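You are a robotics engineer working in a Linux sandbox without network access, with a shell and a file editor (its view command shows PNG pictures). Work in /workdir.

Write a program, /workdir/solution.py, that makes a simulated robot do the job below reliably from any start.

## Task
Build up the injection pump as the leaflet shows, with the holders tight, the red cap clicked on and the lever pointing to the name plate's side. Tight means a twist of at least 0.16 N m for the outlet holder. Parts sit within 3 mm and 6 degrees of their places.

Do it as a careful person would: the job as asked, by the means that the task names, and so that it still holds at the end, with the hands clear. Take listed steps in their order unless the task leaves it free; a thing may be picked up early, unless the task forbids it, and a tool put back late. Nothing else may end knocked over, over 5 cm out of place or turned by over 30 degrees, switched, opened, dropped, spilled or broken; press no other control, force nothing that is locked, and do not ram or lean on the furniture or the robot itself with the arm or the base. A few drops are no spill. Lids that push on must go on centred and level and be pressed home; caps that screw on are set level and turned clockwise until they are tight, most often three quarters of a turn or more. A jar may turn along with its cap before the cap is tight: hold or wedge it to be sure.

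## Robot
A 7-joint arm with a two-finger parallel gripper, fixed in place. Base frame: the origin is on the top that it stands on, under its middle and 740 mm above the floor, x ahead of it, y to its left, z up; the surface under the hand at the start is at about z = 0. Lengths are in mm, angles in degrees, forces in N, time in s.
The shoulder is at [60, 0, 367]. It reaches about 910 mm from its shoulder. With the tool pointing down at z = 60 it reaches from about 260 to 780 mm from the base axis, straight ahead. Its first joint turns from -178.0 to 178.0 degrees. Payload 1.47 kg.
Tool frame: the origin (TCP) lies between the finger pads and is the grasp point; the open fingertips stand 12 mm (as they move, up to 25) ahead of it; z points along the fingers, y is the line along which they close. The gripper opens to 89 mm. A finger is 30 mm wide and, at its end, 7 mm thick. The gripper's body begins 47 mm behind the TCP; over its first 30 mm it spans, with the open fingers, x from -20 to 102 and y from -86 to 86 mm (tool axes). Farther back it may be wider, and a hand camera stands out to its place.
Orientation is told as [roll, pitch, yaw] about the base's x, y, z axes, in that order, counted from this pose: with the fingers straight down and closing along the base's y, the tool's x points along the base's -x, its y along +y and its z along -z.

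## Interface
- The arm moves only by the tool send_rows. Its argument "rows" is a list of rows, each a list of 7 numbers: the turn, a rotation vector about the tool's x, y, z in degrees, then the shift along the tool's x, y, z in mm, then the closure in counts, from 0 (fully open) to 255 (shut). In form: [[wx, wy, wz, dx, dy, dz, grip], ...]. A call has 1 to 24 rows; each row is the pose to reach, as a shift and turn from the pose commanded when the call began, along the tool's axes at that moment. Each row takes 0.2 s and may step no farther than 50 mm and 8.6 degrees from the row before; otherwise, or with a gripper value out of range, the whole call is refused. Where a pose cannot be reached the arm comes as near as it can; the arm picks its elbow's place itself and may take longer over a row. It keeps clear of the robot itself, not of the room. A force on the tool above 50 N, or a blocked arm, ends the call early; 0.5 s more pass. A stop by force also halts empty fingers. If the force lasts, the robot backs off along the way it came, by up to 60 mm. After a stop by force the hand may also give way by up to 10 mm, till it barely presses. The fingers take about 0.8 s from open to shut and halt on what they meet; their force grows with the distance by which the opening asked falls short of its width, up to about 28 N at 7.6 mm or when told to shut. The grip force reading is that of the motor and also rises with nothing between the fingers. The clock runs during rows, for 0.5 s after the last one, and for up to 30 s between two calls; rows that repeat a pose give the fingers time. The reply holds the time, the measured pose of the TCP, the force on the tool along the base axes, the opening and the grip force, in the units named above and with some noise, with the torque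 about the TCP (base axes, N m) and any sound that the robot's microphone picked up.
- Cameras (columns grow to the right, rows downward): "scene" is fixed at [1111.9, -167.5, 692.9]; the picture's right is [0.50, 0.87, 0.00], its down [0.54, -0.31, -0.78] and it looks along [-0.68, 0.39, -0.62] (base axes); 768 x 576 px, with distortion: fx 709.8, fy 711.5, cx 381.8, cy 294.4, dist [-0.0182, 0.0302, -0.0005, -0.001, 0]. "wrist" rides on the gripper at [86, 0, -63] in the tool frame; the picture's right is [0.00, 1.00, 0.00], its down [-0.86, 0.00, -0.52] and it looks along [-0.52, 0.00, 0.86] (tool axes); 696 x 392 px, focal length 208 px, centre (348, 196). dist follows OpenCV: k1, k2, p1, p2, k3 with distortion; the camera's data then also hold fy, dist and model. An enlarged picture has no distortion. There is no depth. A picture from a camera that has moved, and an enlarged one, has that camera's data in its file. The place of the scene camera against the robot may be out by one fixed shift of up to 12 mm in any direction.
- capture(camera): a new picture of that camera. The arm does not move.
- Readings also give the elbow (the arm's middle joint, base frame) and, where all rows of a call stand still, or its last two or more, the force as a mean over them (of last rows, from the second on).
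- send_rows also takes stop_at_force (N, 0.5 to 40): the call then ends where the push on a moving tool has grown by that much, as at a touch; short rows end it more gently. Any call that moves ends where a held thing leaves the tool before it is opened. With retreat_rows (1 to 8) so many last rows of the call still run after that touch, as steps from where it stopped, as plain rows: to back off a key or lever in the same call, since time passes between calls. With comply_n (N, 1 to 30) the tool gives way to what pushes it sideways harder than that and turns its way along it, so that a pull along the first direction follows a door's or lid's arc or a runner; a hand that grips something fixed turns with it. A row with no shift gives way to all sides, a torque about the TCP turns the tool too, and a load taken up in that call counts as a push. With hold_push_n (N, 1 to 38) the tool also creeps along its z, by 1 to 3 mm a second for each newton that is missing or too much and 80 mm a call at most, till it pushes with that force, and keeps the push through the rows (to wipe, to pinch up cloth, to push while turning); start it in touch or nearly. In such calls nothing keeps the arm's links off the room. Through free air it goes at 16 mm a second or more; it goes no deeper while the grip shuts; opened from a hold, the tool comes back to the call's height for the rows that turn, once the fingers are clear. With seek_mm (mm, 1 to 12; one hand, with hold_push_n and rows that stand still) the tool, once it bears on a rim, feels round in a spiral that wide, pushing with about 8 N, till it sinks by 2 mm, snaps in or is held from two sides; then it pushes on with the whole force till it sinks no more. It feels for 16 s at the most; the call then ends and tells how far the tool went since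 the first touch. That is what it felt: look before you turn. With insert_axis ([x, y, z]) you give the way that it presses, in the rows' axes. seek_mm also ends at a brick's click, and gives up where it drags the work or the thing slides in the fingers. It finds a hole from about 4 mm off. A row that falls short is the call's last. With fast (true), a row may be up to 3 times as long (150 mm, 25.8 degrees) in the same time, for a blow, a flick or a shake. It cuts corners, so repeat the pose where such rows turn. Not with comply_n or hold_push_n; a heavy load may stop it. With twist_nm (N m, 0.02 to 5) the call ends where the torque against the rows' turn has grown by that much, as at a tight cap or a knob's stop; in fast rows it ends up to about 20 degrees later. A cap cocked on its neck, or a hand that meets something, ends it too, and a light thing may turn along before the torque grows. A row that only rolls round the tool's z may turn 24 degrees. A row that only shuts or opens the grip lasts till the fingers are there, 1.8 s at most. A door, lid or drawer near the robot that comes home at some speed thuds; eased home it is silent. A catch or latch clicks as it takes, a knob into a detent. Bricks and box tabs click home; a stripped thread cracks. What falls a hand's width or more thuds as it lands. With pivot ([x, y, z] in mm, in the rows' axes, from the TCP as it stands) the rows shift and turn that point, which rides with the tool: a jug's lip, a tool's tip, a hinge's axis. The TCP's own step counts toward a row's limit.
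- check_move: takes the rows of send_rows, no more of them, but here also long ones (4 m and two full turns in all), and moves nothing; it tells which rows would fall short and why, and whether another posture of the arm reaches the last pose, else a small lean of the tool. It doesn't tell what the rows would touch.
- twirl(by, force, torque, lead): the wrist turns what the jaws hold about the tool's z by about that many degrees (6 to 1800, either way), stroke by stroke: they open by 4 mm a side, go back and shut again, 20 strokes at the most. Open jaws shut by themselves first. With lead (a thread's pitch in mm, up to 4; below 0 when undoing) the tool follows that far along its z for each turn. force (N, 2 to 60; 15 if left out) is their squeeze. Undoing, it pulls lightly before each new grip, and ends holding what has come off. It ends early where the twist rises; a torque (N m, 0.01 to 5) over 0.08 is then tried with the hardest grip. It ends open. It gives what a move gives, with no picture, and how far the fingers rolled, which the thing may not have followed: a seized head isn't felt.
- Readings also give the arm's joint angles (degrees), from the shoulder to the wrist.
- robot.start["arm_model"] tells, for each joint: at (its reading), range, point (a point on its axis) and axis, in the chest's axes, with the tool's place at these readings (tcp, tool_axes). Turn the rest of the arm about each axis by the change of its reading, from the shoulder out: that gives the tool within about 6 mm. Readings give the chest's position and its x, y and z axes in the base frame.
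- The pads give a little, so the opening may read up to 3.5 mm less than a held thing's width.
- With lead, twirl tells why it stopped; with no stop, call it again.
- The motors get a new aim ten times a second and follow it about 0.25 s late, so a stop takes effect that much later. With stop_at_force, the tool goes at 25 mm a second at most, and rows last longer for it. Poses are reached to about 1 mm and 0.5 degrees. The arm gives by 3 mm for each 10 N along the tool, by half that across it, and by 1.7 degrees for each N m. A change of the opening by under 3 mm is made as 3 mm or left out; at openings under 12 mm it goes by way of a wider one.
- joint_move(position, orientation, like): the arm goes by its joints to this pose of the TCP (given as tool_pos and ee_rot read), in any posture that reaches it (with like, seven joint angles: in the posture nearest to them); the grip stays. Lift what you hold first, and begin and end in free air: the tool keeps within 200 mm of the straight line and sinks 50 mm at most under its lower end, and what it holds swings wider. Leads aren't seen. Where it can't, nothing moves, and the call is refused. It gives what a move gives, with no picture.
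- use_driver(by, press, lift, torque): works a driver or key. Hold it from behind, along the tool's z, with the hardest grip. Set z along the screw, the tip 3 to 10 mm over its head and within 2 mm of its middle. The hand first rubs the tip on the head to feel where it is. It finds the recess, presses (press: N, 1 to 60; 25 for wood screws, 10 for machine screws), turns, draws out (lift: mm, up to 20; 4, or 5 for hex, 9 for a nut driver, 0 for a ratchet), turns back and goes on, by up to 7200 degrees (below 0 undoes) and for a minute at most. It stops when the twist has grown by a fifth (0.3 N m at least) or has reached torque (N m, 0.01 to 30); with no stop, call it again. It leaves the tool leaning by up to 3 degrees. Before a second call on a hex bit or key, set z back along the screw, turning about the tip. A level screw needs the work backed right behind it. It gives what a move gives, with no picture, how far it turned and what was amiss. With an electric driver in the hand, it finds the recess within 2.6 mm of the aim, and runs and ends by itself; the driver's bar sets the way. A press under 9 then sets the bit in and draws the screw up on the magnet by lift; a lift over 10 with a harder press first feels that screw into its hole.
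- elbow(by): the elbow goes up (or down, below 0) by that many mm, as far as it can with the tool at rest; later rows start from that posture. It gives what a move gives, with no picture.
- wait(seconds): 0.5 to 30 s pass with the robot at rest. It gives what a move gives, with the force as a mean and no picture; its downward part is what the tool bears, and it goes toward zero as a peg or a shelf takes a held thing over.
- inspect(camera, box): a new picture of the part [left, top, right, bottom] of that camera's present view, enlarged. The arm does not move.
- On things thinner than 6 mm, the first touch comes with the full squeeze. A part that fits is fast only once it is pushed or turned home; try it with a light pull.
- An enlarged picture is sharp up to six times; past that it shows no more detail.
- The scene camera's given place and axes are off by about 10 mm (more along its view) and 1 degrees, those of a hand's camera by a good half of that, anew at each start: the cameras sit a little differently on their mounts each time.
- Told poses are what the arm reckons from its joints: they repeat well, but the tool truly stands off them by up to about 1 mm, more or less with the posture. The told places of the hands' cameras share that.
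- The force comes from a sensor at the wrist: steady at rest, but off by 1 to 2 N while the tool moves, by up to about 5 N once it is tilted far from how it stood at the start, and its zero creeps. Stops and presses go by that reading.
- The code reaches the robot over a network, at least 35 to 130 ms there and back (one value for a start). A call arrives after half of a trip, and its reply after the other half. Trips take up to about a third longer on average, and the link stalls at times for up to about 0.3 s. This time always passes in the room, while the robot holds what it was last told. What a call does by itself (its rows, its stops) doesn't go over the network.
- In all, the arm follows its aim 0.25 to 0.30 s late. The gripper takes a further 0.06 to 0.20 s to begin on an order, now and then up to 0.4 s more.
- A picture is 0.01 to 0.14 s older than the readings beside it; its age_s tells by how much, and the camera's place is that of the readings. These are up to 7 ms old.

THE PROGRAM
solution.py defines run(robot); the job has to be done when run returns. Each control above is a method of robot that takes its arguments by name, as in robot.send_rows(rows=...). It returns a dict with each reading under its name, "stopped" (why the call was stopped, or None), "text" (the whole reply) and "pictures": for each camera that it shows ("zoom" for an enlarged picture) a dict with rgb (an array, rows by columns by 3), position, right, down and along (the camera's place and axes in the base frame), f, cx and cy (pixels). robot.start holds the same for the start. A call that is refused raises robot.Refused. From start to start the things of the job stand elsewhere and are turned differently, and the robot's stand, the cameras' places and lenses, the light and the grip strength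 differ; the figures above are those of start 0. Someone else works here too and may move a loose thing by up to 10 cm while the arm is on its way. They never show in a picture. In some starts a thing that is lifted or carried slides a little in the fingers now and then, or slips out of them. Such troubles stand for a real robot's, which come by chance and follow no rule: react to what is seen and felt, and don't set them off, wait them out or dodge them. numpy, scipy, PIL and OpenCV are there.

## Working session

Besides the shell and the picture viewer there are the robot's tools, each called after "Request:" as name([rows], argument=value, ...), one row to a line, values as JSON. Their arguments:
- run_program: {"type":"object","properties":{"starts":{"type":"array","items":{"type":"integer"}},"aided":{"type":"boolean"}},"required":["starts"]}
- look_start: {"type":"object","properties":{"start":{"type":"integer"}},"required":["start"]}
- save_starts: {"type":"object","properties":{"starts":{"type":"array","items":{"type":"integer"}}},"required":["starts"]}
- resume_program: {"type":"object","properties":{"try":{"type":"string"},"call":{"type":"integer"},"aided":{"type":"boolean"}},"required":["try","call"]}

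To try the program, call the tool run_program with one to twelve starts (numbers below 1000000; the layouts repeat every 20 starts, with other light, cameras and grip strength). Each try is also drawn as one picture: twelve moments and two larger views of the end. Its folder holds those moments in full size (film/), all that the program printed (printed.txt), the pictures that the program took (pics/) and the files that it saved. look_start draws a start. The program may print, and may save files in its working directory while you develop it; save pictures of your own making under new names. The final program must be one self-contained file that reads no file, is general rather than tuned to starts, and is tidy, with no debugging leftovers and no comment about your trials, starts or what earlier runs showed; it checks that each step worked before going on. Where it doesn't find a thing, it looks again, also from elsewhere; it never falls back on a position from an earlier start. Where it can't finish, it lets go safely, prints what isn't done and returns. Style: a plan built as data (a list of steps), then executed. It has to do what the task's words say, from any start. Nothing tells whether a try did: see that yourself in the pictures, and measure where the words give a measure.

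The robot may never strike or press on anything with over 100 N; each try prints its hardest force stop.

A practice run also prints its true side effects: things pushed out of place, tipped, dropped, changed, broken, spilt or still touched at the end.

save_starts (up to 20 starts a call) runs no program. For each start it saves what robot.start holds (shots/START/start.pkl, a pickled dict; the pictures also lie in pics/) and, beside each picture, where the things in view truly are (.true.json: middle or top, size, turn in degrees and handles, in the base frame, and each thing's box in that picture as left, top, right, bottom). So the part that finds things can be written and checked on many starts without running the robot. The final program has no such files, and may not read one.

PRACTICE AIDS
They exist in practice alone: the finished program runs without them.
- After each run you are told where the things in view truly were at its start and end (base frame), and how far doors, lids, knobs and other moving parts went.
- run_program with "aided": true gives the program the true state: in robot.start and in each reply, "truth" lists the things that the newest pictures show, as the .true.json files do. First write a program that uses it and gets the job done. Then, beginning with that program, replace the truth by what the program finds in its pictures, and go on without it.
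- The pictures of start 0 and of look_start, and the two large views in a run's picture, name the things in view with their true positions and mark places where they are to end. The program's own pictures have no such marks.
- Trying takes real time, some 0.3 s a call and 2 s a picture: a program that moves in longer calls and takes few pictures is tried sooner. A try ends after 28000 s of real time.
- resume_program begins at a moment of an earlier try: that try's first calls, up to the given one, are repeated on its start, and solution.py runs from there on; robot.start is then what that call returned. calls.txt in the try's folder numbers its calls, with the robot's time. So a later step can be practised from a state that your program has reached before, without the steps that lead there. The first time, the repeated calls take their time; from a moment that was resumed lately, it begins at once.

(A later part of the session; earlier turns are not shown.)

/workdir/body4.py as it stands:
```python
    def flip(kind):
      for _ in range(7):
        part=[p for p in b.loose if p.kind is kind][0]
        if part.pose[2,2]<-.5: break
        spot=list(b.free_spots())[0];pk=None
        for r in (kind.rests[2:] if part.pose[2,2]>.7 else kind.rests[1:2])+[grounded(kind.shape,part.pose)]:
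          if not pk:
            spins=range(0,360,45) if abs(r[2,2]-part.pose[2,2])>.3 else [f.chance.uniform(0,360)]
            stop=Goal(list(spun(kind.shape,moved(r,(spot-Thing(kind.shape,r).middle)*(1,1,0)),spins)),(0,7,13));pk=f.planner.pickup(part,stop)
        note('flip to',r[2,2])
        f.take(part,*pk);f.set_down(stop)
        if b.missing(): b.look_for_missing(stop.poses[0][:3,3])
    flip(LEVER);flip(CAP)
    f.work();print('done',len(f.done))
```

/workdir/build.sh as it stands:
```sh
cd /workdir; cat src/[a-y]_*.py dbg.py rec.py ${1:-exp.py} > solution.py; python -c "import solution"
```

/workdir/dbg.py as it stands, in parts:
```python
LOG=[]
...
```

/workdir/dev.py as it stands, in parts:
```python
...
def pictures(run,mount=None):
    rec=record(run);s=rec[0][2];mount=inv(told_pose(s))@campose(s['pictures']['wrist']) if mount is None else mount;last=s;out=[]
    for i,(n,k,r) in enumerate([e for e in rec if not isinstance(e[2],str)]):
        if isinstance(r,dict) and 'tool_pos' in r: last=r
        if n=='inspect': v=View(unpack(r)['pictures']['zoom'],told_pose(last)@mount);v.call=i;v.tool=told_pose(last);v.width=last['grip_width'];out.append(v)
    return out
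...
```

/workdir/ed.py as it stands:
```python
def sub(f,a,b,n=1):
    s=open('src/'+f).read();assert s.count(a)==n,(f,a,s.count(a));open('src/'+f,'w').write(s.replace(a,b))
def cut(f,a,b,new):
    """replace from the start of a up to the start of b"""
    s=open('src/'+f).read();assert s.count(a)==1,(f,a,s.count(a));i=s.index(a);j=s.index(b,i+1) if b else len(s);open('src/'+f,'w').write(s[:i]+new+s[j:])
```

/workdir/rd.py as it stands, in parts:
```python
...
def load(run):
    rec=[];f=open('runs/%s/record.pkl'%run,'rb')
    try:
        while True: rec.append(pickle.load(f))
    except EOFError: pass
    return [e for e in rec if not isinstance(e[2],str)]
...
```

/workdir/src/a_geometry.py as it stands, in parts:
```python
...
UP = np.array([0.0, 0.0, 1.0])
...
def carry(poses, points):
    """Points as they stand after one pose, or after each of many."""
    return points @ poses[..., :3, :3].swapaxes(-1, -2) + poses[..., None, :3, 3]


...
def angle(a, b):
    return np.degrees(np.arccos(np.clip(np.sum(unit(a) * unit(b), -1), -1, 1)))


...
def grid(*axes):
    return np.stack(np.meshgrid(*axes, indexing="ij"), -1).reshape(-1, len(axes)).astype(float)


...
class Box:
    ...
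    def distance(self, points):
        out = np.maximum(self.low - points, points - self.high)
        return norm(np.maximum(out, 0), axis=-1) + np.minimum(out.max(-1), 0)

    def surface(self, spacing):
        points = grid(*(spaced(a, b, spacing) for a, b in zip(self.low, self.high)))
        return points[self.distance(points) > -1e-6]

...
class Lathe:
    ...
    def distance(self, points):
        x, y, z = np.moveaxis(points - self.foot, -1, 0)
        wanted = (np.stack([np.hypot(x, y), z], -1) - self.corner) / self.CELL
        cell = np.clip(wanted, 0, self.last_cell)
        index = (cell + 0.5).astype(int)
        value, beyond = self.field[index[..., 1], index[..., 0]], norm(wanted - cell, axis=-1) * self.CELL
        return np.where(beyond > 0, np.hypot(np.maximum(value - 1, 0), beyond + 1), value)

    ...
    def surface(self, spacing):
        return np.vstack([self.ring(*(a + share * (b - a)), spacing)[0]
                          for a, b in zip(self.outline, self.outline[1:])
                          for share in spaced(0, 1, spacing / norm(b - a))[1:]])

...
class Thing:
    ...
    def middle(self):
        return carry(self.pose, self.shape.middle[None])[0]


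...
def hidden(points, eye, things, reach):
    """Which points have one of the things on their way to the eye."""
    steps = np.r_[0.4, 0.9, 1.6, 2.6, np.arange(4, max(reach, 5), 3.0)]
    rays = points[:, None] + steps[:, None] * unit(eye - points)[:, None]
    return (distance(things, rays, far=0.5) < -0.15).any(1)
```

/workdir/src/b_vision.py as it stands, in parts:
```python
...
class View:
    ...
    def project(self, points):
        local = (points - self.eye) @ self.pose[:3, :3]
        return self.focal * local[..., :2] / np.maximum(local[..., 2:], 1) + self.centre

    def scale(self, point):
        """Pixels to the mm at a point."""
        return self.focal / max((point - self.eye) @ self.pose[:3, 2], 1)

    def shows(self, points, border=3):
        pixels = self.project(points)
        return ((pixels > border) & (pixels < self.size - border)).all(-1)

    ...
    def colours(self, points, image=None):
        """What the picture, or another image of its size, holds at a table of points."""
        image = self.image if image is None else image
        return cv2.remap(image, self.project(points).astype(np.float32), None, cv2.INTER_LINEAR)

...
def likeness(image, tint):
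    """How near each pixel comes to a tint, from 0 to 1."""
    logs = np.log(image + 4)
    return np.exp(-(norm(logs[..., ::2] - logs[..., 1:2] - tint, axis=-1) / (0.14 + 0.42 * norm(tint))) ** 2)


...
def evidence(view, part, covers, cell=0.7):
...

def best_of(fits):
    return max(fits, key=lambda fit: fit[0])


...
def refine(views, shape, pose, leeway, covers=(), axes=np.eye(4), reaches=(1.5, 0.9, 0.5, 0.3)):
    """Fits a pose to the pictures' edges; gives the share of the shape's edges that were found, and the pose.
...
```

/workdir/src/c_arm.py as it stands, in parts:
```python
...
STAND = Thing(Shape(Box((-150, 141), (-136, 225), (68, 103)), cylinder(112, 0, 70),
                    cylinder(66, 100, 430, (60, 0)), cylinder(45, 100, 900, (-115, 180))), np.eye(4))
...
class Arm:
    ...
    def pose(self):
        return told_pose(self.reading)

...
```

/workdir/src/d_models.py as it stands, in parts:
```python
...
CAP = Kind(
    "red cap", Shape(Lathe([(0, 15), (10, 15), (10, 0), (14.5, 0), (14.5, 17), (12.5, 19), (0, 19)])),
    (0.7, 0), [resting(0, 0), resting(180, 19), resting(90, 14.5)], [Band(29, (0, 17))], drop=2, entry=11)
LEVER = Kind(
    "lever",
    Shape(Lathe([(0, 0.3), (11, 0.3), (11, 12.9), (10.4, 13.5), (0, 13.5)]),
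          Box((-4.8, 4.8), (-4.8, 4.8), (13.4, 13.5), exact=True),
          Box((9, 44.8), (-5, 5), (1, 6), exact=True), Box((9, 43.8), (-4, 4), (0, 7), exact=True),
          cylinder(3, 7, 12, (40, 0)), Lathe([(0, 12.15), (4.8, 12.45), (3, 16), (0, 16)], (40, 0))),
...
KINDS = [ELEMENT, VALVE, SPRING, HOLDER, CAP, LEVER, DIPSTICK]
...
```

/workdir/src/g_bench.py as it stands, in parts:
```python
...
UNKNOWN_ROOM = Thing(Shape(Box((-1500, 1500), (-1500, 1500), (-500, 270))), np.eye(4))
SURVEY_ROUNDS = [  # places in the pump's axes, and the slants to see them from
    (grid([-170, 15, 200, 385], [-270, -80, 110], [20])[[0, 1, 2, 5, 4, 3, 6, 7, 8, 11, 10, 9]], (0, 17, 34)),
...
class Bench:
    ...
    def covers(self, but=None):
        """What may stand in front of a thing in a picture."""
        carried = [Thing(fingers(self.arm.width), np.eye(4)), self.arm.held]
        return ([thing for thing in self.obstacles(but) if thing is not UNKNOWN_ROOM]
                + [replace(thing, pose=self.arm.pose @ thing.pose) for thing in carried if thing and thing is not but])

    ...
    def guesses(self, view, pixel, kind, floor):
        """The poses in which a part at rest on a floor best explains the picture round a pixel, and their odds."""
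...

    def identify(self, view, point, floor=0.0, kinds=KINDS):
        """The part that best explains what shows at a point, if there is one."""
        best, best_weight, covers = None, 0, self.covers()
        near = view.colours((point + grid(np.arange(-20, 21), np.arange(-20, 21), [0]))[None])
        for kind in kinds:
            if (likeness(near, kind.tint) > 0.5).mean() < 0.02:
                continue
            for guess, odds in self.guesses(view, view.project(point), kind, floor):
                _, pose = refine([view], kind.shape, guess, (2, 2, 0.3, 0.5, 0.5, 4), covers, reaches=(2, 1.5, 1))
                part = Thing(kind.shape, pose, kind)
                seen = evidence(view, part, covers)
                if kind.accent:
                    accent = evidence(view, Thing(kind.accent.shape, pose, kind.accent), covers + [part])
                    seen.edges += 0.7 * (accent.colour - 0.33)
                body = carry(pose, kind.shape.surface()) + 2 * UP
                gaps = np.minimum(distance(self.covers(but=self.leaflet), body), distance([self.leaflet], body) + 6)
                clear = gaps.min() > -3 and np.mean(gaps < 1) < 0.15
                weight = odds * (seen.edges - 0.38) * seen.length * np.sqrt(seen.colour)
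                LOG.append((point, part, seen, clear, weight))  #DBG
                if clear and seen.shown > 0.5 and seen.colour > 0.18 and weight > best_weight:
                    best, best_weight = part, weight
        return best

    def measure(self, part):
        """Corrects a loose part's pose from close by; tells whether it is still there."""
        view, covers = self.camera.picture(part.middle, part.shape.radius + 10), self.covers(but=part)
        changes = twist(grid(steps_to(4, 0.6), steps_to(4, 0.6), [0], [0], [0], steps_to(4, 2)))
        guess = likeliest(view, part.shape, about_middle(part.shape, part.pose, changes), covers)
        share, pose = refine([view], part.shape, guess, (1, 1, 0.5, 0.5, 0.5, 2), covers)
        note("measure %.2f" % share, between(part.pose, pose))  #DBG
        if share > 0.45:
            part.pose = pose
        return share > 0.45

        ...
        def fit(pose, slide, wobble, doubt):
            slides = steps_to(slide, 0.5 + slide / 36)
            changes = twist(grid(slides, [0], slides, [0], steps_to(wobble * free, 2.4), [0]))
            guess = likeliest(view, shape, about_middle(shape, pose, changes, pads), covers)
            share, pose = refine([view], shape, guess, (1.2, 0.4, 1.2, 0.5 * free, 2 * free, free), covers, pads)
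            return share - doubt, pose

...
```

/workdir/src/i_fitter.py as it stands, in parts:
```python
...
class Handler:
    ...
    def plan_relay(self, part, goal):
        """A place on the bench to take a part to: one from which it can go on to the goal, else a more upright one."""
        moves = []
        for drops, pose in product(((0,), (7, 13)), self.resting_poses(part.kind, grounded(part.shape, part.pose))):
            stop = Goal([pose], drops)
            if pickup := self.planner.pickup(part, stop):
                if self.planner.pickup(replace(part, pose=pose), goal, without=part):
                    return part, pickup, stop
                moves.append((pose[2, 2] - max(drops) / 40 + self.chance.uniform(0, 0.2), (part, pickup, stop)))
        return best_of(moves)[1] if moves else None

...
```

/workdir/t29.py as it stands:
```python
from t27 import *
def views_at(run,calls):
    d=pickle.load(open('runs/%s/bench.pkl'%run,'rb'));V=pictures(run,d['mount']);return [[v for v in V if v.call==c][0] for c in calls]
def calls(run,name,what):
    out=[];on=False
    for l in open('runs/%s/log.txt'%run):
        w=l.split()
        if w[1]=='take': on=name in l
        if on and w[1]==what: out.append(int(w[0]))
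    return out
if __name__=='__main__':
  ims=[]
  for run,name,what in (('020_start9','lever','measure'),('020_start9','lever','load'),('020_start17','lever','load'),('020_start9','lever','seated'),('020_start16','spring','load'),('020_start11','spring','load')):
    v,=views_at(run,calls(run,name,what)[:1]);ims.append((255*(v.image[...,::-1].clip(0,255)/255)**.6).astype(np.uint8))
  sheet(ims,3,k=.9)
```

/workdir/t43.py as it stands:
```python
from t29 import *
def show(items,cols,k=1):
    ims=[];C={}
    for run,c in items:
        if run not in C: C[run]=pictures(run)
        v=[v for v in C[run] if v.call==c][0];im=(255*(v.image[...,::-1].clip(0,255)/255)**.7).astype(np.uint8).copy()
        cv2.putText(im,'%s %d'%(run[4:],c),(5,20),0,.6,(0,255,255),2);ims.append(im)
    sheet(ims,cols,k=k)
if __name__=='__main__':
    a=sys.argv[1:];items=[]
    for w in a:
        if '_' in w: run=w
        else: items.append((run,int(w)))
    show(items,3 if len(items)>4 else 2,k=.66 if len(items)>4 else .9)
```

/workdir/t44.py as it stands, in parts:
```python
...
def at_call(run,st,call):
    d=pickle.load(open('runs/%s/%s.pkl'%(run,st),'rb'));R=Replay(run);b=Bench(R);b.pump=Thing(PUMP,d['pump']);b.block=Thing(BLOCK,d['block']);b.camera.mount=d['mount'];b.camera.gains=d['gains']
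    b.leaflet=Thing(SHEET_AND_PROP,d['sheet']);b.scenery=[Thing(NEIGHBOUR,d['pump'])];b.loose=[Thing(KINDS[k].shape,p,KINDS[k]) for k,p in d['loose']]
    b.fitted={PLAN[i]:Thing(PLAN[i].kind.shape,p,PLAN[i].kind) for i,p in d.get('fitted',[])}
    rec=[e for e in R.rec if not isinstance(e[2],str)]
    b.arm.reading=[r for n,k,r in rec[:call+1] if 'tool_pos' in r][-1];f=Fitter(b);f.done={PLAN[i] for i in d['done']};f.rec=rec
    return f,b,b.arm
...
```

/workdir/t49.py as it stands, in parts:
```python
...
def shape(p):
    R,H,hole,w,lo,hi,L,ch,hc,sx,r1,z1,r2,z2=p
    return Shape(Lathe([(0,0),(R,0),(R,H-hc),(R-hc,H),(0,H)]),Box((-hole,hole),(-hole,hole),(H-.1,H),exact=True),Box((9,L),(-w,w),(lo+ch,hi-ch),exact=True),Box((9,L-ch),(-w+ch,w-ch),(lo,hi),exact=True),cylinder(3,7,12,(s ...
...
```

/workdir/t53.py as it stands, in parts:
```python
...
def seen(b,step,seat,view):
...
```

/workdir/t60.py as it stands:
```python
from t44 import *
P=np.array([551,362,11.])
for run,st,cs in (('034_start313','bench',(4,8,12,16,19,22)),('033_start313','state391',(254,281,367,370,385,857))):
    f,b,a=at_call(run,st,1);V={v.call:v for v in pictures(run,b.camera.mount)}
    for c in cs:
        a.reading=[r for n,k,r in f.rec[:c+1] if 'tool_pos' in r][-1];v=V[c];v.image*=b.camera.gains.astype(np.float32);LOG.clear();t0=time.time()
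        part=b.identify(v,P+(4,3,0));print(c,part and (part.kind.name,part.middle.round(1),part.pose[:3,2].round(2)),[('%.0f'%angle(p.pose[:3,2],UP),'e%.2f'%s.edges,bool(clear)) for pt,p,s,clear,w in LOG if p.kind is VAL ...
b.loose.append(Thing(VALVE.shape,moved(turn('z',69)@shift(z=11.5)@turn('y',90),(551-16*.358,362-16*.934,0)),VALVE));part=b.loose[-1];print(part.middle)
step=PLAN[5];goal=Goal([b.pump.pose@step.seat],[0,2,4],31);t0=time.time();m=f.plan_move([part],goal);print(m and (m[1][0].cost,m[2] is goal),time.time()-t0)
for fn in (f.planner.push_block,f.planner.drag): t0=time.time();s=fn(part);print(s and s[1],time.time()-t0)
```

View /workdir/my/a.png

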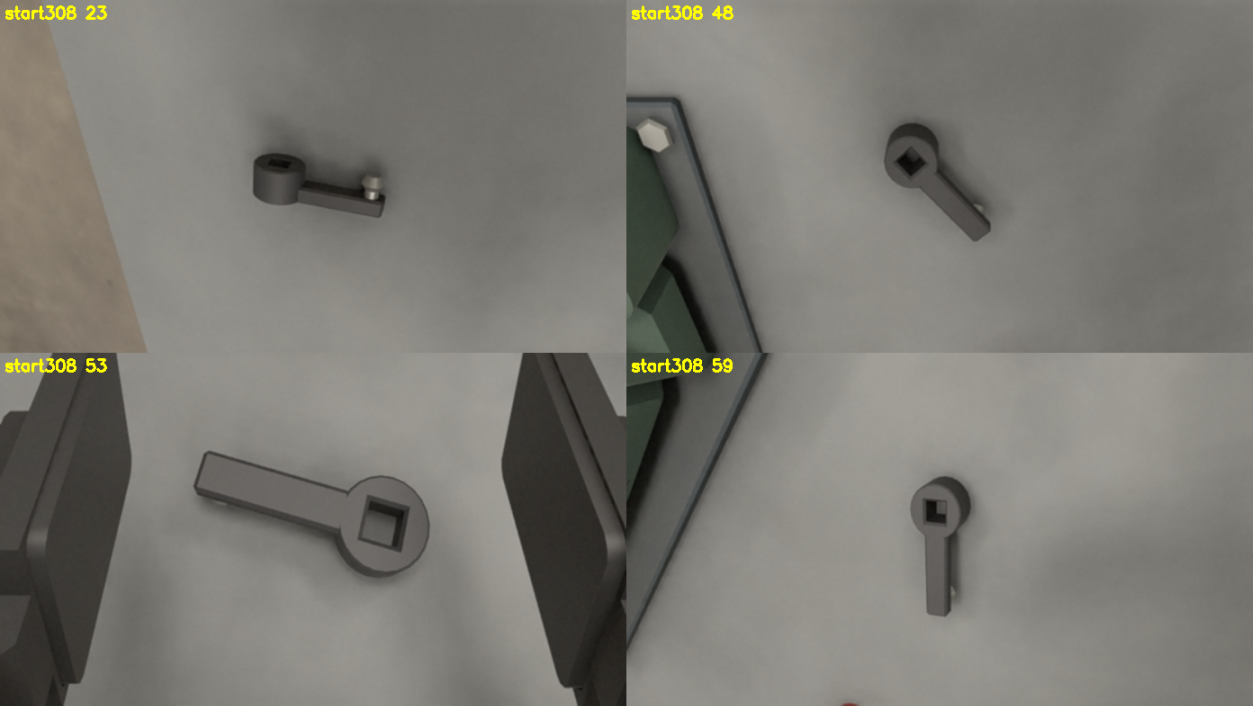

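```bash
cd /workdir; cat > t67.py <<'E'
from t44 import *
def show(run,st,c,P):
    f,b,a=at_call(run,st,1);V={v.call:v for v in pictures(run,b.camera.mount)};b.loose=[p for p in b.loose if p.kind is not LEVER]
    a.reading=[r for n,k,r in f.rec[:c+1] if 'tool_pos' in r][-1];v=V[c];v.image*=b.camera.gains.astype(np.float32);LOG.clear()
    part=b.identify(v,np.array(P,float));print(run,c,part and part.kind.name)
    for pt,p,s,clear,w in LOG:
        if s.edges>.38: print('    ',p.kind.name,'%.0f'%angle(p.pose[:3,2],UP),p.middle.round(1),'e%.2f len %.0f c %.2f w %.0f'%(s.edges,s.length,s.colour,w),bool(clear),'share %.2f'%refine([v],p.shape,p.pose,(1,1,.5,.5,.5,2),b.covers())[0])
for c,P in ((23,(474,-23,9)),(48,(461,115,8)),(59,(461,115,8))): show('037_start308','bench',c,P)
for c,P in ((22,(479,-26,8)),(49,(485,83,8)),(82,(475,-99,8))): show('036_start308','bench',c,P)
E
OMP_NUM_THREADS=1 python t67.py
```

```text
037_start308 23 lever
     lever 0 [479.2 -24.6   8. ] e0.39 len 345 c 0.92 w 3 True share 0.23
     lever 176 [471.9 -24.3   5. ] e0.47 len 276 c 0.88 w 14 True share 0.32
     lever 90 [478.5 -23.3   8.8] e0.44 len 297 c 0.90 w 10 True share 0.24
     lever 90 [473.3 -22.6   8.7] e0.71 len 348 c 0.85 w 63 True share 0.63
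037_start308 48 lever
     pumping element 0 [495.1 122.1  26. ] e0.40 len 244 c 0.97 w 4 True share 0.16
     lever 0 [462.4 113.4   8. ] e0.61 len 334 c 0.95 w 73 True share 0.40
     lever 176 [460.7 115.2   5.1] e0.74 len 232 c 0.93 w 49 True share 0.65
     lever 90 [463.8 114.2   8.7] e0.46 len 249 c 0.93 w 11 True share 0.31
     lever 90 [465.9 111.5   8.7] e0.39 len 284 c 0.95 w 1 True share 0.30
037_start308 59 lever
     pumping element 0 [496.  122.4  26. ] e0.42 len 256 c 0.96 w 10 True share 0.19
     lever 0 [462.8 113.1   8. ] e0.61 len 333 c 0.94 w 74 True share 0.37
     lever 176 [460.8 115.1   5.1] e0.75 len 238 c 0.93 w 51 True share 0.64
     lever 90 [466.9 116.3   8.7] e0.49 len 262 c 0.94 w 17 True share 0.32
     lever 90 [466.4 111.3   8.7] e0.41 len 292 c 0.95 w 6 True share 0.25
036_start308 22 lever
     lever 0 [479.1 -25.7   8.1] e0.76 len 339 c 0.87 w 121 True share 0.71
     lever 176 [477.7 -24.3   5.1] e0.67 len 278 c 0.88 w 45 True share 0.41
     lever 90 [478.  -25.1   8.7] e0.41 len 286 c 0.86 w 5 True share 0.26
036_start308 49 lever
     pumping element 82 [486.2  80.1   9.4] e0.39 len 250 c 0.95 w 2 True share 0.27
     lever 0 [483.8  81.2   8. ] e0.66 len 362 c 0.93 w 99 True share 0.45
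     lever 176 [484.8  81.6   5.1] e0.76 len 250 c 0.94 w 55 True share 0.68
     lever 90 [495.   85.    8.7] e0.38 len 306 c 0.97 w 0 True share 0.25
     lever 90 [490.1  80.8   8.7] e0.45 len 261 c 0.95 w 10 True share 0.31
036_start308 82 lever
     pumping element 0 [ 500.8 -111.5   26. ] e0.42 len 246 c 0.95 w 10 True share 0.21
     lever 0 [475.6 -98.6   8.1] e0.79 len 360 c 0.93 w 141 True share 0.71
     lever 176 [477.4 -98.6   5.1] e0.70 len 279 c 0.94 w 51 True share 0.41
     lever 90 [481.5 -97.7   8.7] e0.39 len 282 c 0.96 w 2 True share 0.20
     lever 90 [476.6 -98.5   8.7] e0.47 len 280 c 0.93 w 14 True share 0.31
```

```bash
cd /workdir; cat > t68.py <<'E'
from t44 import *
import sys
out=[]
runs=sorted(glob.glob('runs/028_*')+glob.glob('runs/033_*'))[int(sys.argv[1])::2]
for run in runs:
    run=run.split('/')[1];f,b,a=at_call(run,'bench',1);parts=list(b.loose)
    last=min(int(p.split('state')[1][:-4]) for p in glob.glob('runs/%s/state*.pkl'%run))
    first=[int(l.split()[0]) for l in open('runs/%s/log.txt'%run) if ' block ' in l][0]
    V=[v for v in pictures(run,b.camera.mount) if first<v.call<=last]
    for v in V: v.image*=b.camera.gains.astype(np.float32)
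    for part in parts:
        if part.middle[2]>46: continue
        b.loose=[p for p in parts if p is not part]
        vs=[v for v in V if v.shows(part.middle[None],60)[0] and not hidden(part.middle[None]+10*UP,v.eye,[b.pump,b.block,STAND,b.leaflet],200)[0]]
        near=[v for v in vs if v.scale(part.middle)>2.5];far=[v for v in vs if v.scale(part.middle)<2.5]
        cen=lambda v:norm(v.project(part.middle)-v.size/2)
        for v in [min(x,key=cen) for x in (near,far) if x]:
            a.reading=[r for n,k,r in f.rec[:v.call+1] if 'tool_pos' in r][-1];LOG.clear();b.identify(v,part.middle+(2,-2,0));H=[]
            for pt,p,s,clear,w in LOG:
                if w>0 and clear and s.shown>.5 and s.colour>.18:
                    ok=p.kind is part.kind and norm(p.middle-part.middle)<4 and angle(p.pose[:3,2],part.pose[:3,2])<12
                    H.append((bool(ok),p.kind.name,round(angle(p.pose[:3,2],UP)),s.edges,s.length,s.colour,w,refine([v],p.shape,p.pose,(2,2,.3,.5,.5,4),b.covers(),reaches=(1,))[0],refine([v],p.shape,p.pose,(1,1,.5,.5,.5,2),b.covers())[0]))
            out.append((run,v.call,v.scale(part.middle),part.kind.name,H))
    pickle.dump(out,open('my/hyp%s.pkl'%sys.argv[1],'wb'))
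E
export OMP_NUM_THREADS=1; (timeout 570 python t68.py 0 & timeout 570 python t68.py 1; wait) 2>&1 | tail -5; ls -la my/hyp*
```

```text
-rw-r--r-- 1 agent agent 55845 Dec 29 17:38 my/hyp0.pkl
-rw-r--r-- 1 agent agent 53352 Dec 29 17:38 my/hyp1.pkl
```

```bash
cd /workdir; cat > t69.py <<'E'
import pickle,numpy as np
R=pickle.load(open('my/hyp0.pkl','rb'))+pickle.load(open('my/hyp1.pkl','rb'));print(len(R),len({r[0] for r in R}))
for col in (7,8):
  for pw in (0,1,2,3):
    res={}
    for run,c,sc,name,H in R:
        k='near' if sc>2.5 else 'far';d=res.setdefault(k,dict(n=0,none=0,wrong=0,m=[]))
        d['n']+=1
        good=[h[6]*h[col]**pw for h in H if h[0]];bad=[h[6]*h[col]**pw for h in H if not h[0]]
        if not good: d['none']+=1;continue
        if bad:
            d['m'].append(max(good)/max(max(bad),1e-9));d['wrong']+=max(bad)>max(good)
    print(col,pw,{k:(d['n'],d['none'],int(d['wrong']),np.sort(d['m'])[:5].round(2).tolist()) for k,d in res.items()})
for run,c,sc,name,H in R:
    good=[h for h in H if h[0]];bad=[h for h in H if not h[0]]
    if not good: print('none',run,c,'%.1f'%sc,name,[(h[1],h[2],round(float(h[6]))) for h in bad][:3])
    elif bad and max(h[6]*h[8]**2 for h in bad)>.8*max(h[6]*h[8]**2 for h in good): print('close',run,c,'%.1f'%sc,name,[(h[0],h[1][-6:],h[2],round(float(h[6])),round(h[8],2)) for h in sorted(H,key=lambda h:-h[6])[:3]])
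E
python t69.py | cut -c1-230
```

```text
394 22
7 0 {'near': (197, 1, 1, [0.7, 1.07, 1.33, 1.55, 1.74]), 'far': (197, 2, 5, [0.6, 0.64, 0.66, 0.86, 0.99])}
7 1 {'near': (197, 1, 1, [0.98, 1.68, 2.2, 2.47, 2.53]), 'far': (197, 2, 2, [0.81, 0.9, 1.29, 1.35, 1.48])}
7 2 {'near': (197, 1, 0, [1.37, 2.64, 2.71, 3.19, 3.34]), 'far': (197, 2, 0, [1.03, 1.33, 1.52, 1.65, 1.84])}
7 3 {'near': (197, 1, 0, [1.92, 2.89, 3.53, 3.8, 3.81]), 'far': (197, 2, 0, [1.3, 1.44, 1.56, 1.86, 1.97])}
8 0 {'near': (197, 1, 1, [0.7, 1.07, 1.33, 1.55, 1.74]), 'far': (197, 2, 5, [0.6, 0.64, 0.66, 0.86, 0.99])}
8 1 {'near': (197, 1, 0, [1.77, 2.25, 2.33, 2.7, 2.76]), 'far': (197, 2, 2, [0.82, 0.93, 1.23, 1.37, 1.5])}
8 2 {'near': (197, 1, 0, [2.29, 2.81, 2.91, 3.81, 4.52]), 'far': (197, 2, 0, [1.06, 1.43, 1.52, 1.56, 1.63])}
8 3 {'near': (197, 1, 0, [2.25, 2.93, 2.94, 4.2, 7.75]), 'far': (197, 2, 0, [1.36, 1.42, 1.62, 1.74, 1.89])}
none 028_start211 86 2.6 dipstick [('lever', 176, 1), ('dipstick', 94, 16)]
none 028_start211 62 1.3 dipstick [('dipstick', 94, 27), ('dipstick', 180, 1)]
none 033_start310 75 1.4 lever [('lever', 176, 1), ('lever', 90, 6)]
close 033_start313 71 1.3 dipstick [(False, 'lever', 90, 15, 0.41), (True, 'pstick', 94, 10, 0.52), (False, 'lever', 90, 9, 0.35)]
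```

```bash
cd /workdir; cat > e1.py <<'E'
from ed import *
sub('g_bench.py',"                _, pose = refine([view], kind.shape, guess, (2, 2, 0.3, 0.5, 0.5, 4), covers, reaches=(2, 1.5, 1))","                share, pose = refine([view], kind.shape, guess, (2, 2, 0.3, 0.5, 0.5, 4), covers, reaches=(2, 1.5, 1))")
sub('g_bench.py',"weight = odds * (seen.edges - 0.38)","weight = odds * share ** 3 * (seen.edges - 0.38)")
E
python e1.py; sh build.sh; sed -i 's/w %.0f/w %.1f/' t67.py; OMP_NUM_THREADS=1 python t67.py | grep -v "lever 90\|element"
```

```text
037_start308 23 lever
     lever 0 [479.2 -24.6   8. ] e0.39 len 345 c 0.92 w 0.3 True share 0.23
     lever 176 [471.9 -24.3   5. ] e0.47 len 276 c 0.88 w 2.7 True share 0.32
037_start308 48 lever
     lever 0 [462.4 113.4   8. ] e0.61 len 334 c 0.95 w 15.2 True share 0.40
     lever 176 [460.7 115.2   5.1] e0.74 len 232 c 0.93 w 19.9 True share 0.65
037_start308 59 lever
     lever 0 [462.8 113.1   8. ] e0.61 len 333 c 0.94 w 15.4 True share 0.37
     lever 176 [460.8 115.1   5.1] e0.75 len 238 c 0.93 w 22.0 True share 0.64
036_start308 22 lever
     lever 0 [479.1 -25.7   8.1] e0.76 len 339 c 0.87 w 87.8 True share 0.71
     lever 176 [477.7 -24.3   5.1] e0.67 len 278 c 0.88 w 15.0 True share 0.41
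036_start308 49 lever
     lever 0 [483.8  81.2   8. ] e0.66 len 362 c 0.93 w 27.9 True share 0.45
     lever 176 [484.8  81.6   5.1] e0.76 len 250 c 0.94 w 24.5 True share 0.68
036_start308 82 lever
     lever 0 [475.6 -98.6   8.1] e0.79 len 360 c 0.93 w 106.9 True share 0.71
     lever 176 [477.4 -98.6   5.1] e0.70 len 279 c 0.94 w 18.3 True share 0.41
```

```bash
cd /workdir; cat > e1.py <<'E'
from ed import *
cut('g_bench.py',"    def identify(self, view, point","    def measure(self, part):",'''    def fits_in(self, part):
        """Whether a part could be there without cutting into anything; there is room under the leaflet."""
        body = carry(part.pose, part.shape.surface()) + 2 * UP
        gaps = np.minimum(distance(self.covers(but=self.leaflet), body), distance([self.leaflet], body) + 6)
        return gaps.min() > -3 and np.mean(gaps < 1) < 0.15

    def identify(self, view, point, floor=0.0, kinds=KINDS):
        """The part that best explains what shows at a point, if there is one."""
        candidates, covers = [], self.covers()
        near = view.colours((point + grid(np.arange(-20, 21), np.arange(-20, 21), [0]))[None])
        for kind in kinds:
            if (likeness(near, kind.tint) > 0.5).mean() < 0.02:
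                continue
            for guess, odds in self.guesses(view, view.project(point), kind, floor):
                _, pose = refine([view], kind.shape, guess, (2, 2, 0.3, 0.5, 0.5, 4), covers, reaches=(2, 1.5, 1))
                part = Thing(kind.shape, pose, kind)
                seen = evidence(view, part, covers)
                if kind.accent:
                    accent = evidence(view, Thing(kind.accent.shape, pose, kind.accent), covers + [part])
                    seen.edges += 0.7 * (accent.colour - 0.33)
                if seen.edges > 0.38 and seen.shown > 0.5 and seen.colour > 0.18 and self.fits_in(part):
                    share, _ = refine([view], kind.shape, pose, AT_REST, covers)
                    weight = odds * share ** 3 * (seen.edges - 0.38) * seen.length * np.sqrt(seen.colour)
                    LOG.append((point, part, seen, True, weight))  #DBG
                    candidates.append((weight, part))
        return best_of(candidates)[1]

''')
sub('g_bench.py',"(1, 1, 0.5, 0.5, 0.5, 2)","AT_REST",2)
sub('g_bench.py',"SURVEY_ROUNDS = [","AT_REST = (1, 1, 0.5, 0.5, 0.5, 2)  # the leeway of a part that has been found\nSURVEY_ROUNDS = [")
sub('b_vision.py',"""def best_of(fits):
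    return max(fits, key=lambda fit: fit[0])""","""def best_of(rated):
    \"\"\"The best of some pairs of a score and what it is for.\"\"\"
    return max(rated, key=lambda pair: pair[0], default=(0, None))""")
sub('i_fitter.py',"return best_of(moves)[1] if moves else None","return best_of(moves)[1]")
E
python e1.py; sh build.sh; export OMP_NUM_THREADS=1; python t67.py | grep -v "lever 90\|element"; python t60.py | cut -c1-120
sed -i 's/        f.take(part,\*pk);f.set_down(stop)/        if f.take(part,*pk): f.set_down(stop)/' body4.py; python res.py 033_start308 state453 body4.py
```

```text
037_start308 23 lever
     lever 0 [479.2 -24.6   8. ] e0.39 len 345 c 0.92 w 0.0 True share 0.23
     lever 176 [471.9 -24.3   5. ] e0.47 len 276 c 0.88 w 0.5 True share 0.32
037_start308 48 lever
     lever 0 [462.4 113.4   8. ] e0.61 len 334 c 0.95 w 4.9 True share 0.40
     lever 176 [460.7 115.2   5.1] e0.74 len 232 c 0.93 w 13.1 True share 0.65
037_start308 59 lever
     lever 0 [462.8 113.1   8. ] e0.61 len 333 c 0.94 w 3.6 True share 0.37
     lever 176 [460.8 115.1   5.1] e0.75 len 238 c 0.93 w 13.5 True share 0.64
036_start308 22 lever
     lever 0 [479.1 -25.7   8.1] e0.76 len 339 c 0.87 w 44.0 True share 0.71
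     lever 176 [477.7 -24.3   5.1] e0.67 len 278 c 0.88 w 3.2 True share 0.41
036_start308 49 lever
     lever 0 [483.8  81.2   8. ] e0.66 len 362 c 0.93 w 8.8 True share 0.45
     lever 176 [484.8  81.6   5.1] e0.76 len 250 c 0.94 w 17.4 True share 0.68
036_start308 82 lever
     lever 0 [475.6 -98.6   8.1] e0.79 len 360 c 0.93 w 51.5 True share 0.71
     lever 176 [477.4 -98.6   5.1] e0.70 len 279 c 0.94 w 3.5 True share 0.41
4 ('delivery valve', array([550.9, 362.4,  11.5]), array([ 0.35,  0.94, -0.  ])) [('90', 'e0.45', True)] 3.8
8 ('delivery valve', array([551. , 362.1,  11.5]), array([0.35, 0.94, 0.  ])) [('90', 'e0.69', True)] 3.4
12 ('delivery valve', array([550.9, 362. ,  11.5]), array([ 0.35,  0.94, -0.  ])) [('90', 'e0.65', True)] 3.6
16 ('delivery valve', array([551.1, 362.1,  11.5]), array([ 0.35,  0.94, -0.  ])) [('90', 'e0.63', True)] 3.6
19 ('delivery valve', array([551.1, 362.3,  11.5]), array([ 0.34,  0.94, -0.  ])) [('90', 'e0.54', True)] 3.8
22 ('delivery valve', array([550.6, 362.2,  11.4]), array([0.35, 0.94, 0.  ])) [('90', 'e0.65', True)] 3.6
254 None [] 3.8
281 None [] 3.6
367 ('delivery valve', array([548.9, 362.8,  11.5]), array([ 0.35,  0.94, -0.  ])) [('90', 'e0.43', True)] 3.5
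370 ('delivery valve', array([552.1, 362.5,  11.5]), array([0.35, 0.94, 0.01])) [('90', 'e0.39', True)] 3.4
385 ('delivery valve', array([552.2, 361.6,  11.5]), array([ 0.35,  0.94, -0.  ])) [('90', 'e0.44', True)] 3.4
857 ('delivery valve', array([551.1, 362.3,  11.5]), array([0.35, 0.94, 0.  ])) [('90', 'e0.48', True)] 3.3
[551.01 361.99  11.5 ]
(np.float64(8.399337378839366), True) 3.1095635890960693
[  0.21 -44.    -0.  ] 0.5828390121459961
[18.27  8.13  0.  ] 4.781022787094116
```

Request:
resume_program(try="033_start308", call=453)

```text
start 308: the program ran to its end; ended at 2820 s after 907 calls; force stops 0; side effects: fip breather is still touched; picture: runs/038_start308/film.png
truly, at the start (base frame, mm): pumping element middle [531.0, 327.0, 26.0], turned 155.0 degrees; delivery valve middle [590.0, 275.0, 53.0], turned 0.0 degrees; delivery spring middle [590.0, 225.0, 57.0], turned 0.0 degrees; pumping element middle [727.0, 390.0, 26.0], turned 35.0 degrees; delivery valve middle [640.0, 275.0, 53.0], turned 0.0 degrees; delivery spring middle [640.0, 225.0, 57.0], turned 0.0 degrees; pumping element middle [719.0, 85.0, 26.0], turned -130.0 degrees; delivery valve middle [690.0, 275.0, 53.0], turned 0.0 degrees; delivery spring middle [690.0, 225.0, 57.0], turned 0.0 degrees; dipstick middle [576.0, 151.0, 40.0], turned 54.0 degrees; speed lever middle [521.0, 121.0, 8.0], turned 9.0 degrees; outlet holder middle [396.0, 156.0, 17.0], turned -17.0 degrees; outlet holder middle [298.0, 193.0, 17.0], turned -110.0 degrees; outlet holder middle [403.0, 12.0, 17.0], turned -135.0 degrees; breather cap middle [332.0, 78.0, 10.0], turned 101.0 degrees; leaflet middle [384.0, 475.0, 133.0], turned 1.0 degrees
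truly, at the end (base frame, mm): dipstick middle [576.0, 151.0, 40.0], turned 54.0 degrees; speed lever middle [468.0, 235.0, 79.0], turned 0.0 degrees; outlet holder middle [282.0, 275.0, 133.0], turned -86.0 degrees; outlet holder middle [398.0, 275.0, 133.0], turned -71.0 degrees; outlet holder middle [340.0, 275.0, 133.0], turned -89.0 degrees; breather cap middle [472.0, 294.0, 110.0], turned -12.0 degrees; leaflet middle [384.0, 475.0, 133.0], turned 1.0 degrees; pump parts block middle [640.0, 250.0, 27.0], turned 0.0 degrees; pump nut middle [55.0, 250.0, 90.0], turned 0.0 degrees
red cap: the red cap does not go in
red cap: the red cap does not go in
red cap: the red cap does not go in
red cap: the red cap does not go in
red cap: the red cap does not go in
red cap: the red cap does not go in
done 13
```

```bash
cd /workdir; grep -vE " pump |seated" runs/038_start308/log.txt | cut -c1-170 | head -110
```

```text
   1 flip to 0.9999995924775211
   8 measure 0.86 [-0.14 -0.77  0.15 -0.07  0.07 -0.04]
  14 grip 56.6 57.2 [-0.22 -0.02  0.13  0.04 -0.08  0.1 ]
  15 bring 2.7 tilt 30 [  30.   26.  -42.  160.  -32.  -37. -152.]
  19 load [0.64 0.64] [-0.57  0.13  0.   -0.61  0.07 -0.02]
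  21 lower  [-0.18 -0.34 -0.32] [-0.6, -0.2, -0.7]
  26 examine lever [479. -26.   9.] 90 -> ('lever', '90', array([-6. ,  2.4, -0. ]))
  26 flip to -0.0009056593578488446
  30 measure 0.73 [-0.18 -0.3  -0.65 -0.58 -0.57 -0.05]
  36 grip 56.6 57.2 [ 0.07  0.1   0.29 -0.15  0.15  0.23]
  37 bring 3.0 tilt 30 [ -0.  28.   4. 120.  25.  55.  21.]
  41 load [0.67 0.67] [-0.42 -0.77  0.14 -0.77 -0.34 -0.28]
  45 lower  [ 0.56 -0.29  0.33] [-0.1, -0.4, -0.5]
  50 examine lever [459. 114.  10.] 176 -> ('lever', '176', array([ 1.4,  1.5, -4.7]))
  50 flip to 0.9999935295811989
  54 measure 0.93 [-1.06 -0.25 -0.24  0.02  0.22  2.  ]
  63 grip 29 28.8 [-0.53  0.1   0.23  0.34  0.19 -0.2 ]
  64 bring 2.5 tilt 60 [ -40.   40.   11.  115.   45.   70. -153.]
  68 load [0.92 0.92] [-0.09 -0.2   0.18 -0.12 -0.36 -0.01]
  71 lower  [-0.6   0.22  0.19] [0.6, 0.3, 0.4]
  76 examine red cap [479. -26.  14.] 90 -> ('red cap', '90', array([-10.6,   2.9,   0.1]))
  76 flip to -0.008580189292113372
  81 measure 0.64 [ 0.35  0.76  0.64  0.44 -0.1   0.  ]
  88 grip 29 28.8 [ 0.38 -0.26 -0.65  0.12 -0.11  0.22]
  89 bring 2.6 tilt 60 [ -49.   34.   28.  135.   23.   66. -158.]
  93 load [0.57 0.57] [-0.36  0.27  0.01 -0.28 -0.66 -0.11]
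  98 lower  [ 0.58 -0.02  0.05] [0.4, -0.1, 0.4]
 103 examine red cap [319.  55.  10.] 180 -> ('red cap', '0', array([ 3.5,  0.4, -0.1]))
 103 flip to 0.9999942391291984
 108 measure 0.94 [-0.97 -0.5  -0.37 -0.01  0.12  2.  ]
 114 grip 29 28.8 [-0.48  0.08  0.2  -0.02  0.3   0.29]
 115 bring 2.5 tilt 60 [ -40.   40.   11.  115.   45.   70. -153.]
 119 load [0.9 0.9] [-0.56 -0.05  0.4  -0.1  -0.22  0.02]
 123 lower  [-0.13 -0.18  0.19] [0.5, 0.9, 0.2]
 128 examine red cap [479. -26.  14.] 90 -> ('red cap', '90', array([-0.2,  3.2, -0.1]))
 128 flip to -0.0010583396586619825
 132 measure 0.73 [ 0.22  0.17  0.97 -0.09  0.26 -0.  ]
 138 grip 29 28.8 [-0.37 -0.73 -0.29  0.02 -0.18 -0.5 ]
 139 bring 2.6 tilt 60 [ -44.   38.   29.  127.   12.   72. -155.]
 143 load [0.63 0.63] [ 0.27  0.29  0.84  0.59 -1.65  0.22]
 148 lower  [1.03 0.09 0.83] [0.5, -0.3, 0.2]
 153 examine red cap [319.  55.  10.] 180 -> ('red cap', '0', array([-1.2,  2.2, -0. ]))
 153 flip to 0.9999879333657209
 158 measure 0.72 [-0.43 -0.48  0.95  0.48  0.43 -2.03]
 164 grip 29 28.8 [-0.13  0.18  0.04  0.15  0.09  0.01]
 165 bring 2.5 tilt 60 [ -40.   40.   11.  115.   45.   71. -153.]
 169 load [0.58 0.58] [-0.39  0.07 -0.36 -2.36 -2.4   0.02]
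 172 lower  [0.29 0.07 0.1 ] [0.4, 0.7, 0.2]
 177 examine red cap [479. -26.  14.] 90 -> ('red cap', '90', array([ 3.3, -6.8, -0.1]))
 177 flip to 0.0018530017384774603
 182 measure 0.77 [ 0.32  0.64  0.83 -0.1   0.32 -0.  ]
 185 grip 29 28.8 [ 0.21 -0.05 -0.46 -0.07  0.01 -0.47]
 186 bring 2.6 tilt 60 [ -47.   33.   26.  135.   23.   66. -158.]
 190 load [0.66 0.66] [ 0.08  0.32  0.94  0.41 -1.48  0.15]
 194 lower  [-0.3  -0.29  0.47] [0.4, 0.0, 0.3]
 199 examine red cap [319.  55.  10.] 180 -> ('red cap', '0', array([-2.1,  4.6,  0. ]))
 199 flip to 0.999988229856737
 204 measure 0.73 [-0.75 -0.28  0.68  0.46  0.41 -2.02]
 213 grip 29 28.8 [ 0.32 -0.8  -0.65  0.02  0.03  0.08]
 214 bring 2.5 tilt 60 [ -40.   40.   11.  115.   45.   71. -153.]
 218 load [0.5 0.5] [-1.38  1.14 -0.45 -2.18 -2.07 -0.06]
 223 lower  [-0.27 -0.87  0.2 ] [0.4, 0.7, 0.4]
 228 examine red cap [479. -26.  14.] 90 -> ('red cap', '0', array([ 9.4, 26.4, -5. ]))
 228 == lever t=1490
 228 take lever [461. 116.   5.] RELAY cost 13.2 tilt 60/120 w57
 232 measure 0.75 [-0.31 -0.43 -0.44 -0.01  0.22 -1.54]
 241 grip 56.6 57.6 [ 0.19  0.   -0.76  0.23 -0.1   0.16]
 242 bring 2.7 tilt 30 [  0.  26.   2. 128.  79.  20.  62.]
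 246 load [0.58 0.58] [-0.2   0.57 -0.23  0.9   0.5   0.18]
 251 lower  [ 0.02 -0.43  0.67] [-0.3, 0.3, -0.5]
 256 examine lever [579.  54.   9.] 90 -> ('lever', '90', array([-0.5, -8.6,  0. ]))
 256 take lever [579.  45.   9.] RELAY cost 8.1 tilt 1/90 w57
 260 measure 0.71 [-0.07 -0.18  0.21 -0.04  0.49 -0.31]
 267 grip 56.6 57.2 [-0.12 -0.51  0.76 -0.21  0.04 -0.12]
 268 bring 0.8 tilt 1 [ 15.   0.  -0. 167.   3.  12.  63.]
 271 load [0.71 0.71] [-0.59  0.06  0.09 -0.53  0.09 -0.39]
 276 lower  [0.34 0.2  0.23] [-0.3, -0.5, -0.4]
 281 examine lever [339.  75.   9.] 90 -> ('lever', '90', array([ 0.2, -0.2, -0. ]))
 281 take lever [339.  75.   9.] RELAY cost 11.3 tilt 60/30 w57
 286 measure 0.57 [-0.14 -0.36 -0.04 -0.04 -0.3   0.03]
 289 grip 56.6 57.2 [ 0.02 -0.4   0.09  0.09 -0.09 -0.05]
 290 bring 2.7 tilt 30 [ -1.  17.   5. 141.  63.  32.  44.]
 294 load [0.54 0.54] [-0.59 -1.27  0.35 -0.01  0.12 -0.04]
 299 lower  [-0.45  0.47 -0.25] [-0.1, 0.2, 0.0]
 304 examine lever [459. 114.   8.] 0 -> ('lever', '0', array([-1.3,  1. ,  0.1]))
 304 take lever [458. 115.   8.] direct cost 3.8 tilt 0/0 w22
 308 measure 0.78 [ 0.25 -0.97  0.54  0.19  0.24  0.78]
 314 grip 22 22.0 [-0.14  0.    0.11  0.08 -0.14 -0.24]
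 315 bring 1.3 tilt 0 [ 32.  20.   1. 126.  -1.  34.  93.]
 318 load [0.71 0.71] [ 0.06 -0.08 -0.15  0.05  0.26  1.49]
 324 lower  [ 0.21 -0.21  0.53] [-0.6, -0.7, 1.9]
 329 == red cap t=1739
 329 take red cap [488.   1.  10.] direct cost 2.9 tilt 0/0 w29
 333 measure 0.71 [-0.29 -0.45  0.73 -0.85  0.54 -0.  ]
 336 grip 29 28.8 [ 0.42  0.4   0.24 -0.16 -0.12  0.  ]
 337 bring 1.1 tilt 0 [ 48.  24. -12. 121.   8.  36. 151.]
 341 load [0.65 0.65] [-0.15  0.39  0.22 -0.32  0.03 -0.  ]
 345 lower stopped in row 6: the force on [ 0.58  1.37 10.82] [-0.6, -0.4, 0.7]
 346 seek None [ 0.38  5.01 10.72]
 348 load [0.68 0.68] [-0.18 -0.3   0.23 -1.51  0.67  0.01]
 349 bring 1.2 tilt 2 [ 36.  25.   0. 119.  -2.  38. -22.]
 354 load [0.71 0.71] [-0.13 -0.25  0.13 -0.37  0.06  0.01]
 360 lower stopped in row 5: the force on [ 0.28  0.69 11.52] [-0.6, -0.5, 0.7]
 361 seek None [ 4.08  1.93 11.42]
 363 load [0.69 0.69] [-0.03 -0.11  0.15 -0.44  0.07  0.02]
 364 bring 1.0 tilt 3 [ 33.  25.   3. 119.  -5.  39. -20.]
 367 load [0.71 0.71] [ 0.01  0.02 -0.05 -0.02 -0.02  0.  ]
 370 lower stopped in row 6: the force on [ 0.77  0.64 11.61] [-0.5, -0.5, 0.4]
 371 seek None [ 4.5   1.22 11.61]
 373 load [0.67 0.67] [-0.03 -0.06  0.14 -0.15 -0.08  0.02]
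```

```bash
cd /workdir; python t43.py 038_start308 103 153 199 228 333 341; cat > t70.py <<'E'
from t44 import *
def show(run,st,c,P):
    f,b,a=at_call(run,st,1);V={v.call:v for v in pictures(run,b.camera.mount)};b.loose=[p for p in b.loose if p.kind not in (LEVER,CAP)]
    a.reading=[r for n,k,r in f.rec[:c+1] if 'tool_pos' in r][-1];v=V[c];v.image*=b.camera.gains.astype(np.float32);LOG.clear()
    part=b.identify(v,np.array(P,float));print(run,c,part and part.kind.name)
    for pt,p,s,clear,w in LOG:
        print('    ',p.kind.name,'%.0f'%angle(p.pose[:3,2],UP),p.middle.round(1),'e%.2f len %.0f c %.2f w %.1f'%(s.edges,s.length,s.colour,w),'share %.2f'%refine([v],p.shape,p.pose,(1,1,.5,.5,.5,2),b.covers())[0])
for c,P in ((103,(322,55,9)),(153,(318,57,9)),(199,(317,59,9)),(228,(488,0,9))): show('038_start308','bench',c,P)
E
OMP_NUM_THREADS=1 python t70.py
```

```text
038_start308 103 red cap
     red cap 0 [322.6  55.3   9.4] e0.96 len 200 c 0.80 w 73.9 share 0.89
     red cap 180 [323.3  54.6   9.3] e0.63 len 213 c 0.77 w 6.0 share 0.59
     red cap 90 [325.2  51.   14.5] e0.46 len 184 c 0.76 w 0.2 share 0.30
038_start308 153 red cap
     pumping element 0 [333.5  40.8  26. ] e0.59 len 248 c 0.22 w 0.6 share 0.29
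     red cap 0 [317.8  57.2   9.5] e0.93 len 200 c 0.65 w 34.2 share 0.73
     red cap 180 [318.7  56.3   9.3] e0.89 len 202 c 0.66 w 26.2 share 0.80
     red cap 90 [322.2  51.8  14.5] e0.58 len 189 c 0.64 w 0.6 share 0.32
038_start308 199 red cap
     pumping element 0 [332.7  42.6  25.9] e0.60 len 272 c 0.23 w 0.7 share 0.29
     red cap 0 [316.9  59.6   9.5] e0.93 len 202 c 0.62 w 33.9 share 0.73
     red cap 180 [317.7  58.7   9.3] e0.88 len 216 c 0.64 w 26.6 share 0.80
     red cap 90 [321.1  53.9  14.5] e0.61 len 188 c 0.62 w 1.1 share 0.37
038_start308 228 red cap
     pumping element 0 [486.5 -25.3  26. ] e0.54 len 270 c 0.24 w 0.6 share 0.30
     red cap 0 [488.    0.6   9.5] e0.92 len 200 c 0.66 w 34.7 share 0.73
     red cap 180 [487.9  -0.8   9.3] e0.90 len 206 c 0.69 w 20.2 share 0.72
     red cap 90 [487.5  -7.   14.5] e0.63 len 186 c 0.65 w 1.2 share 0.37
```

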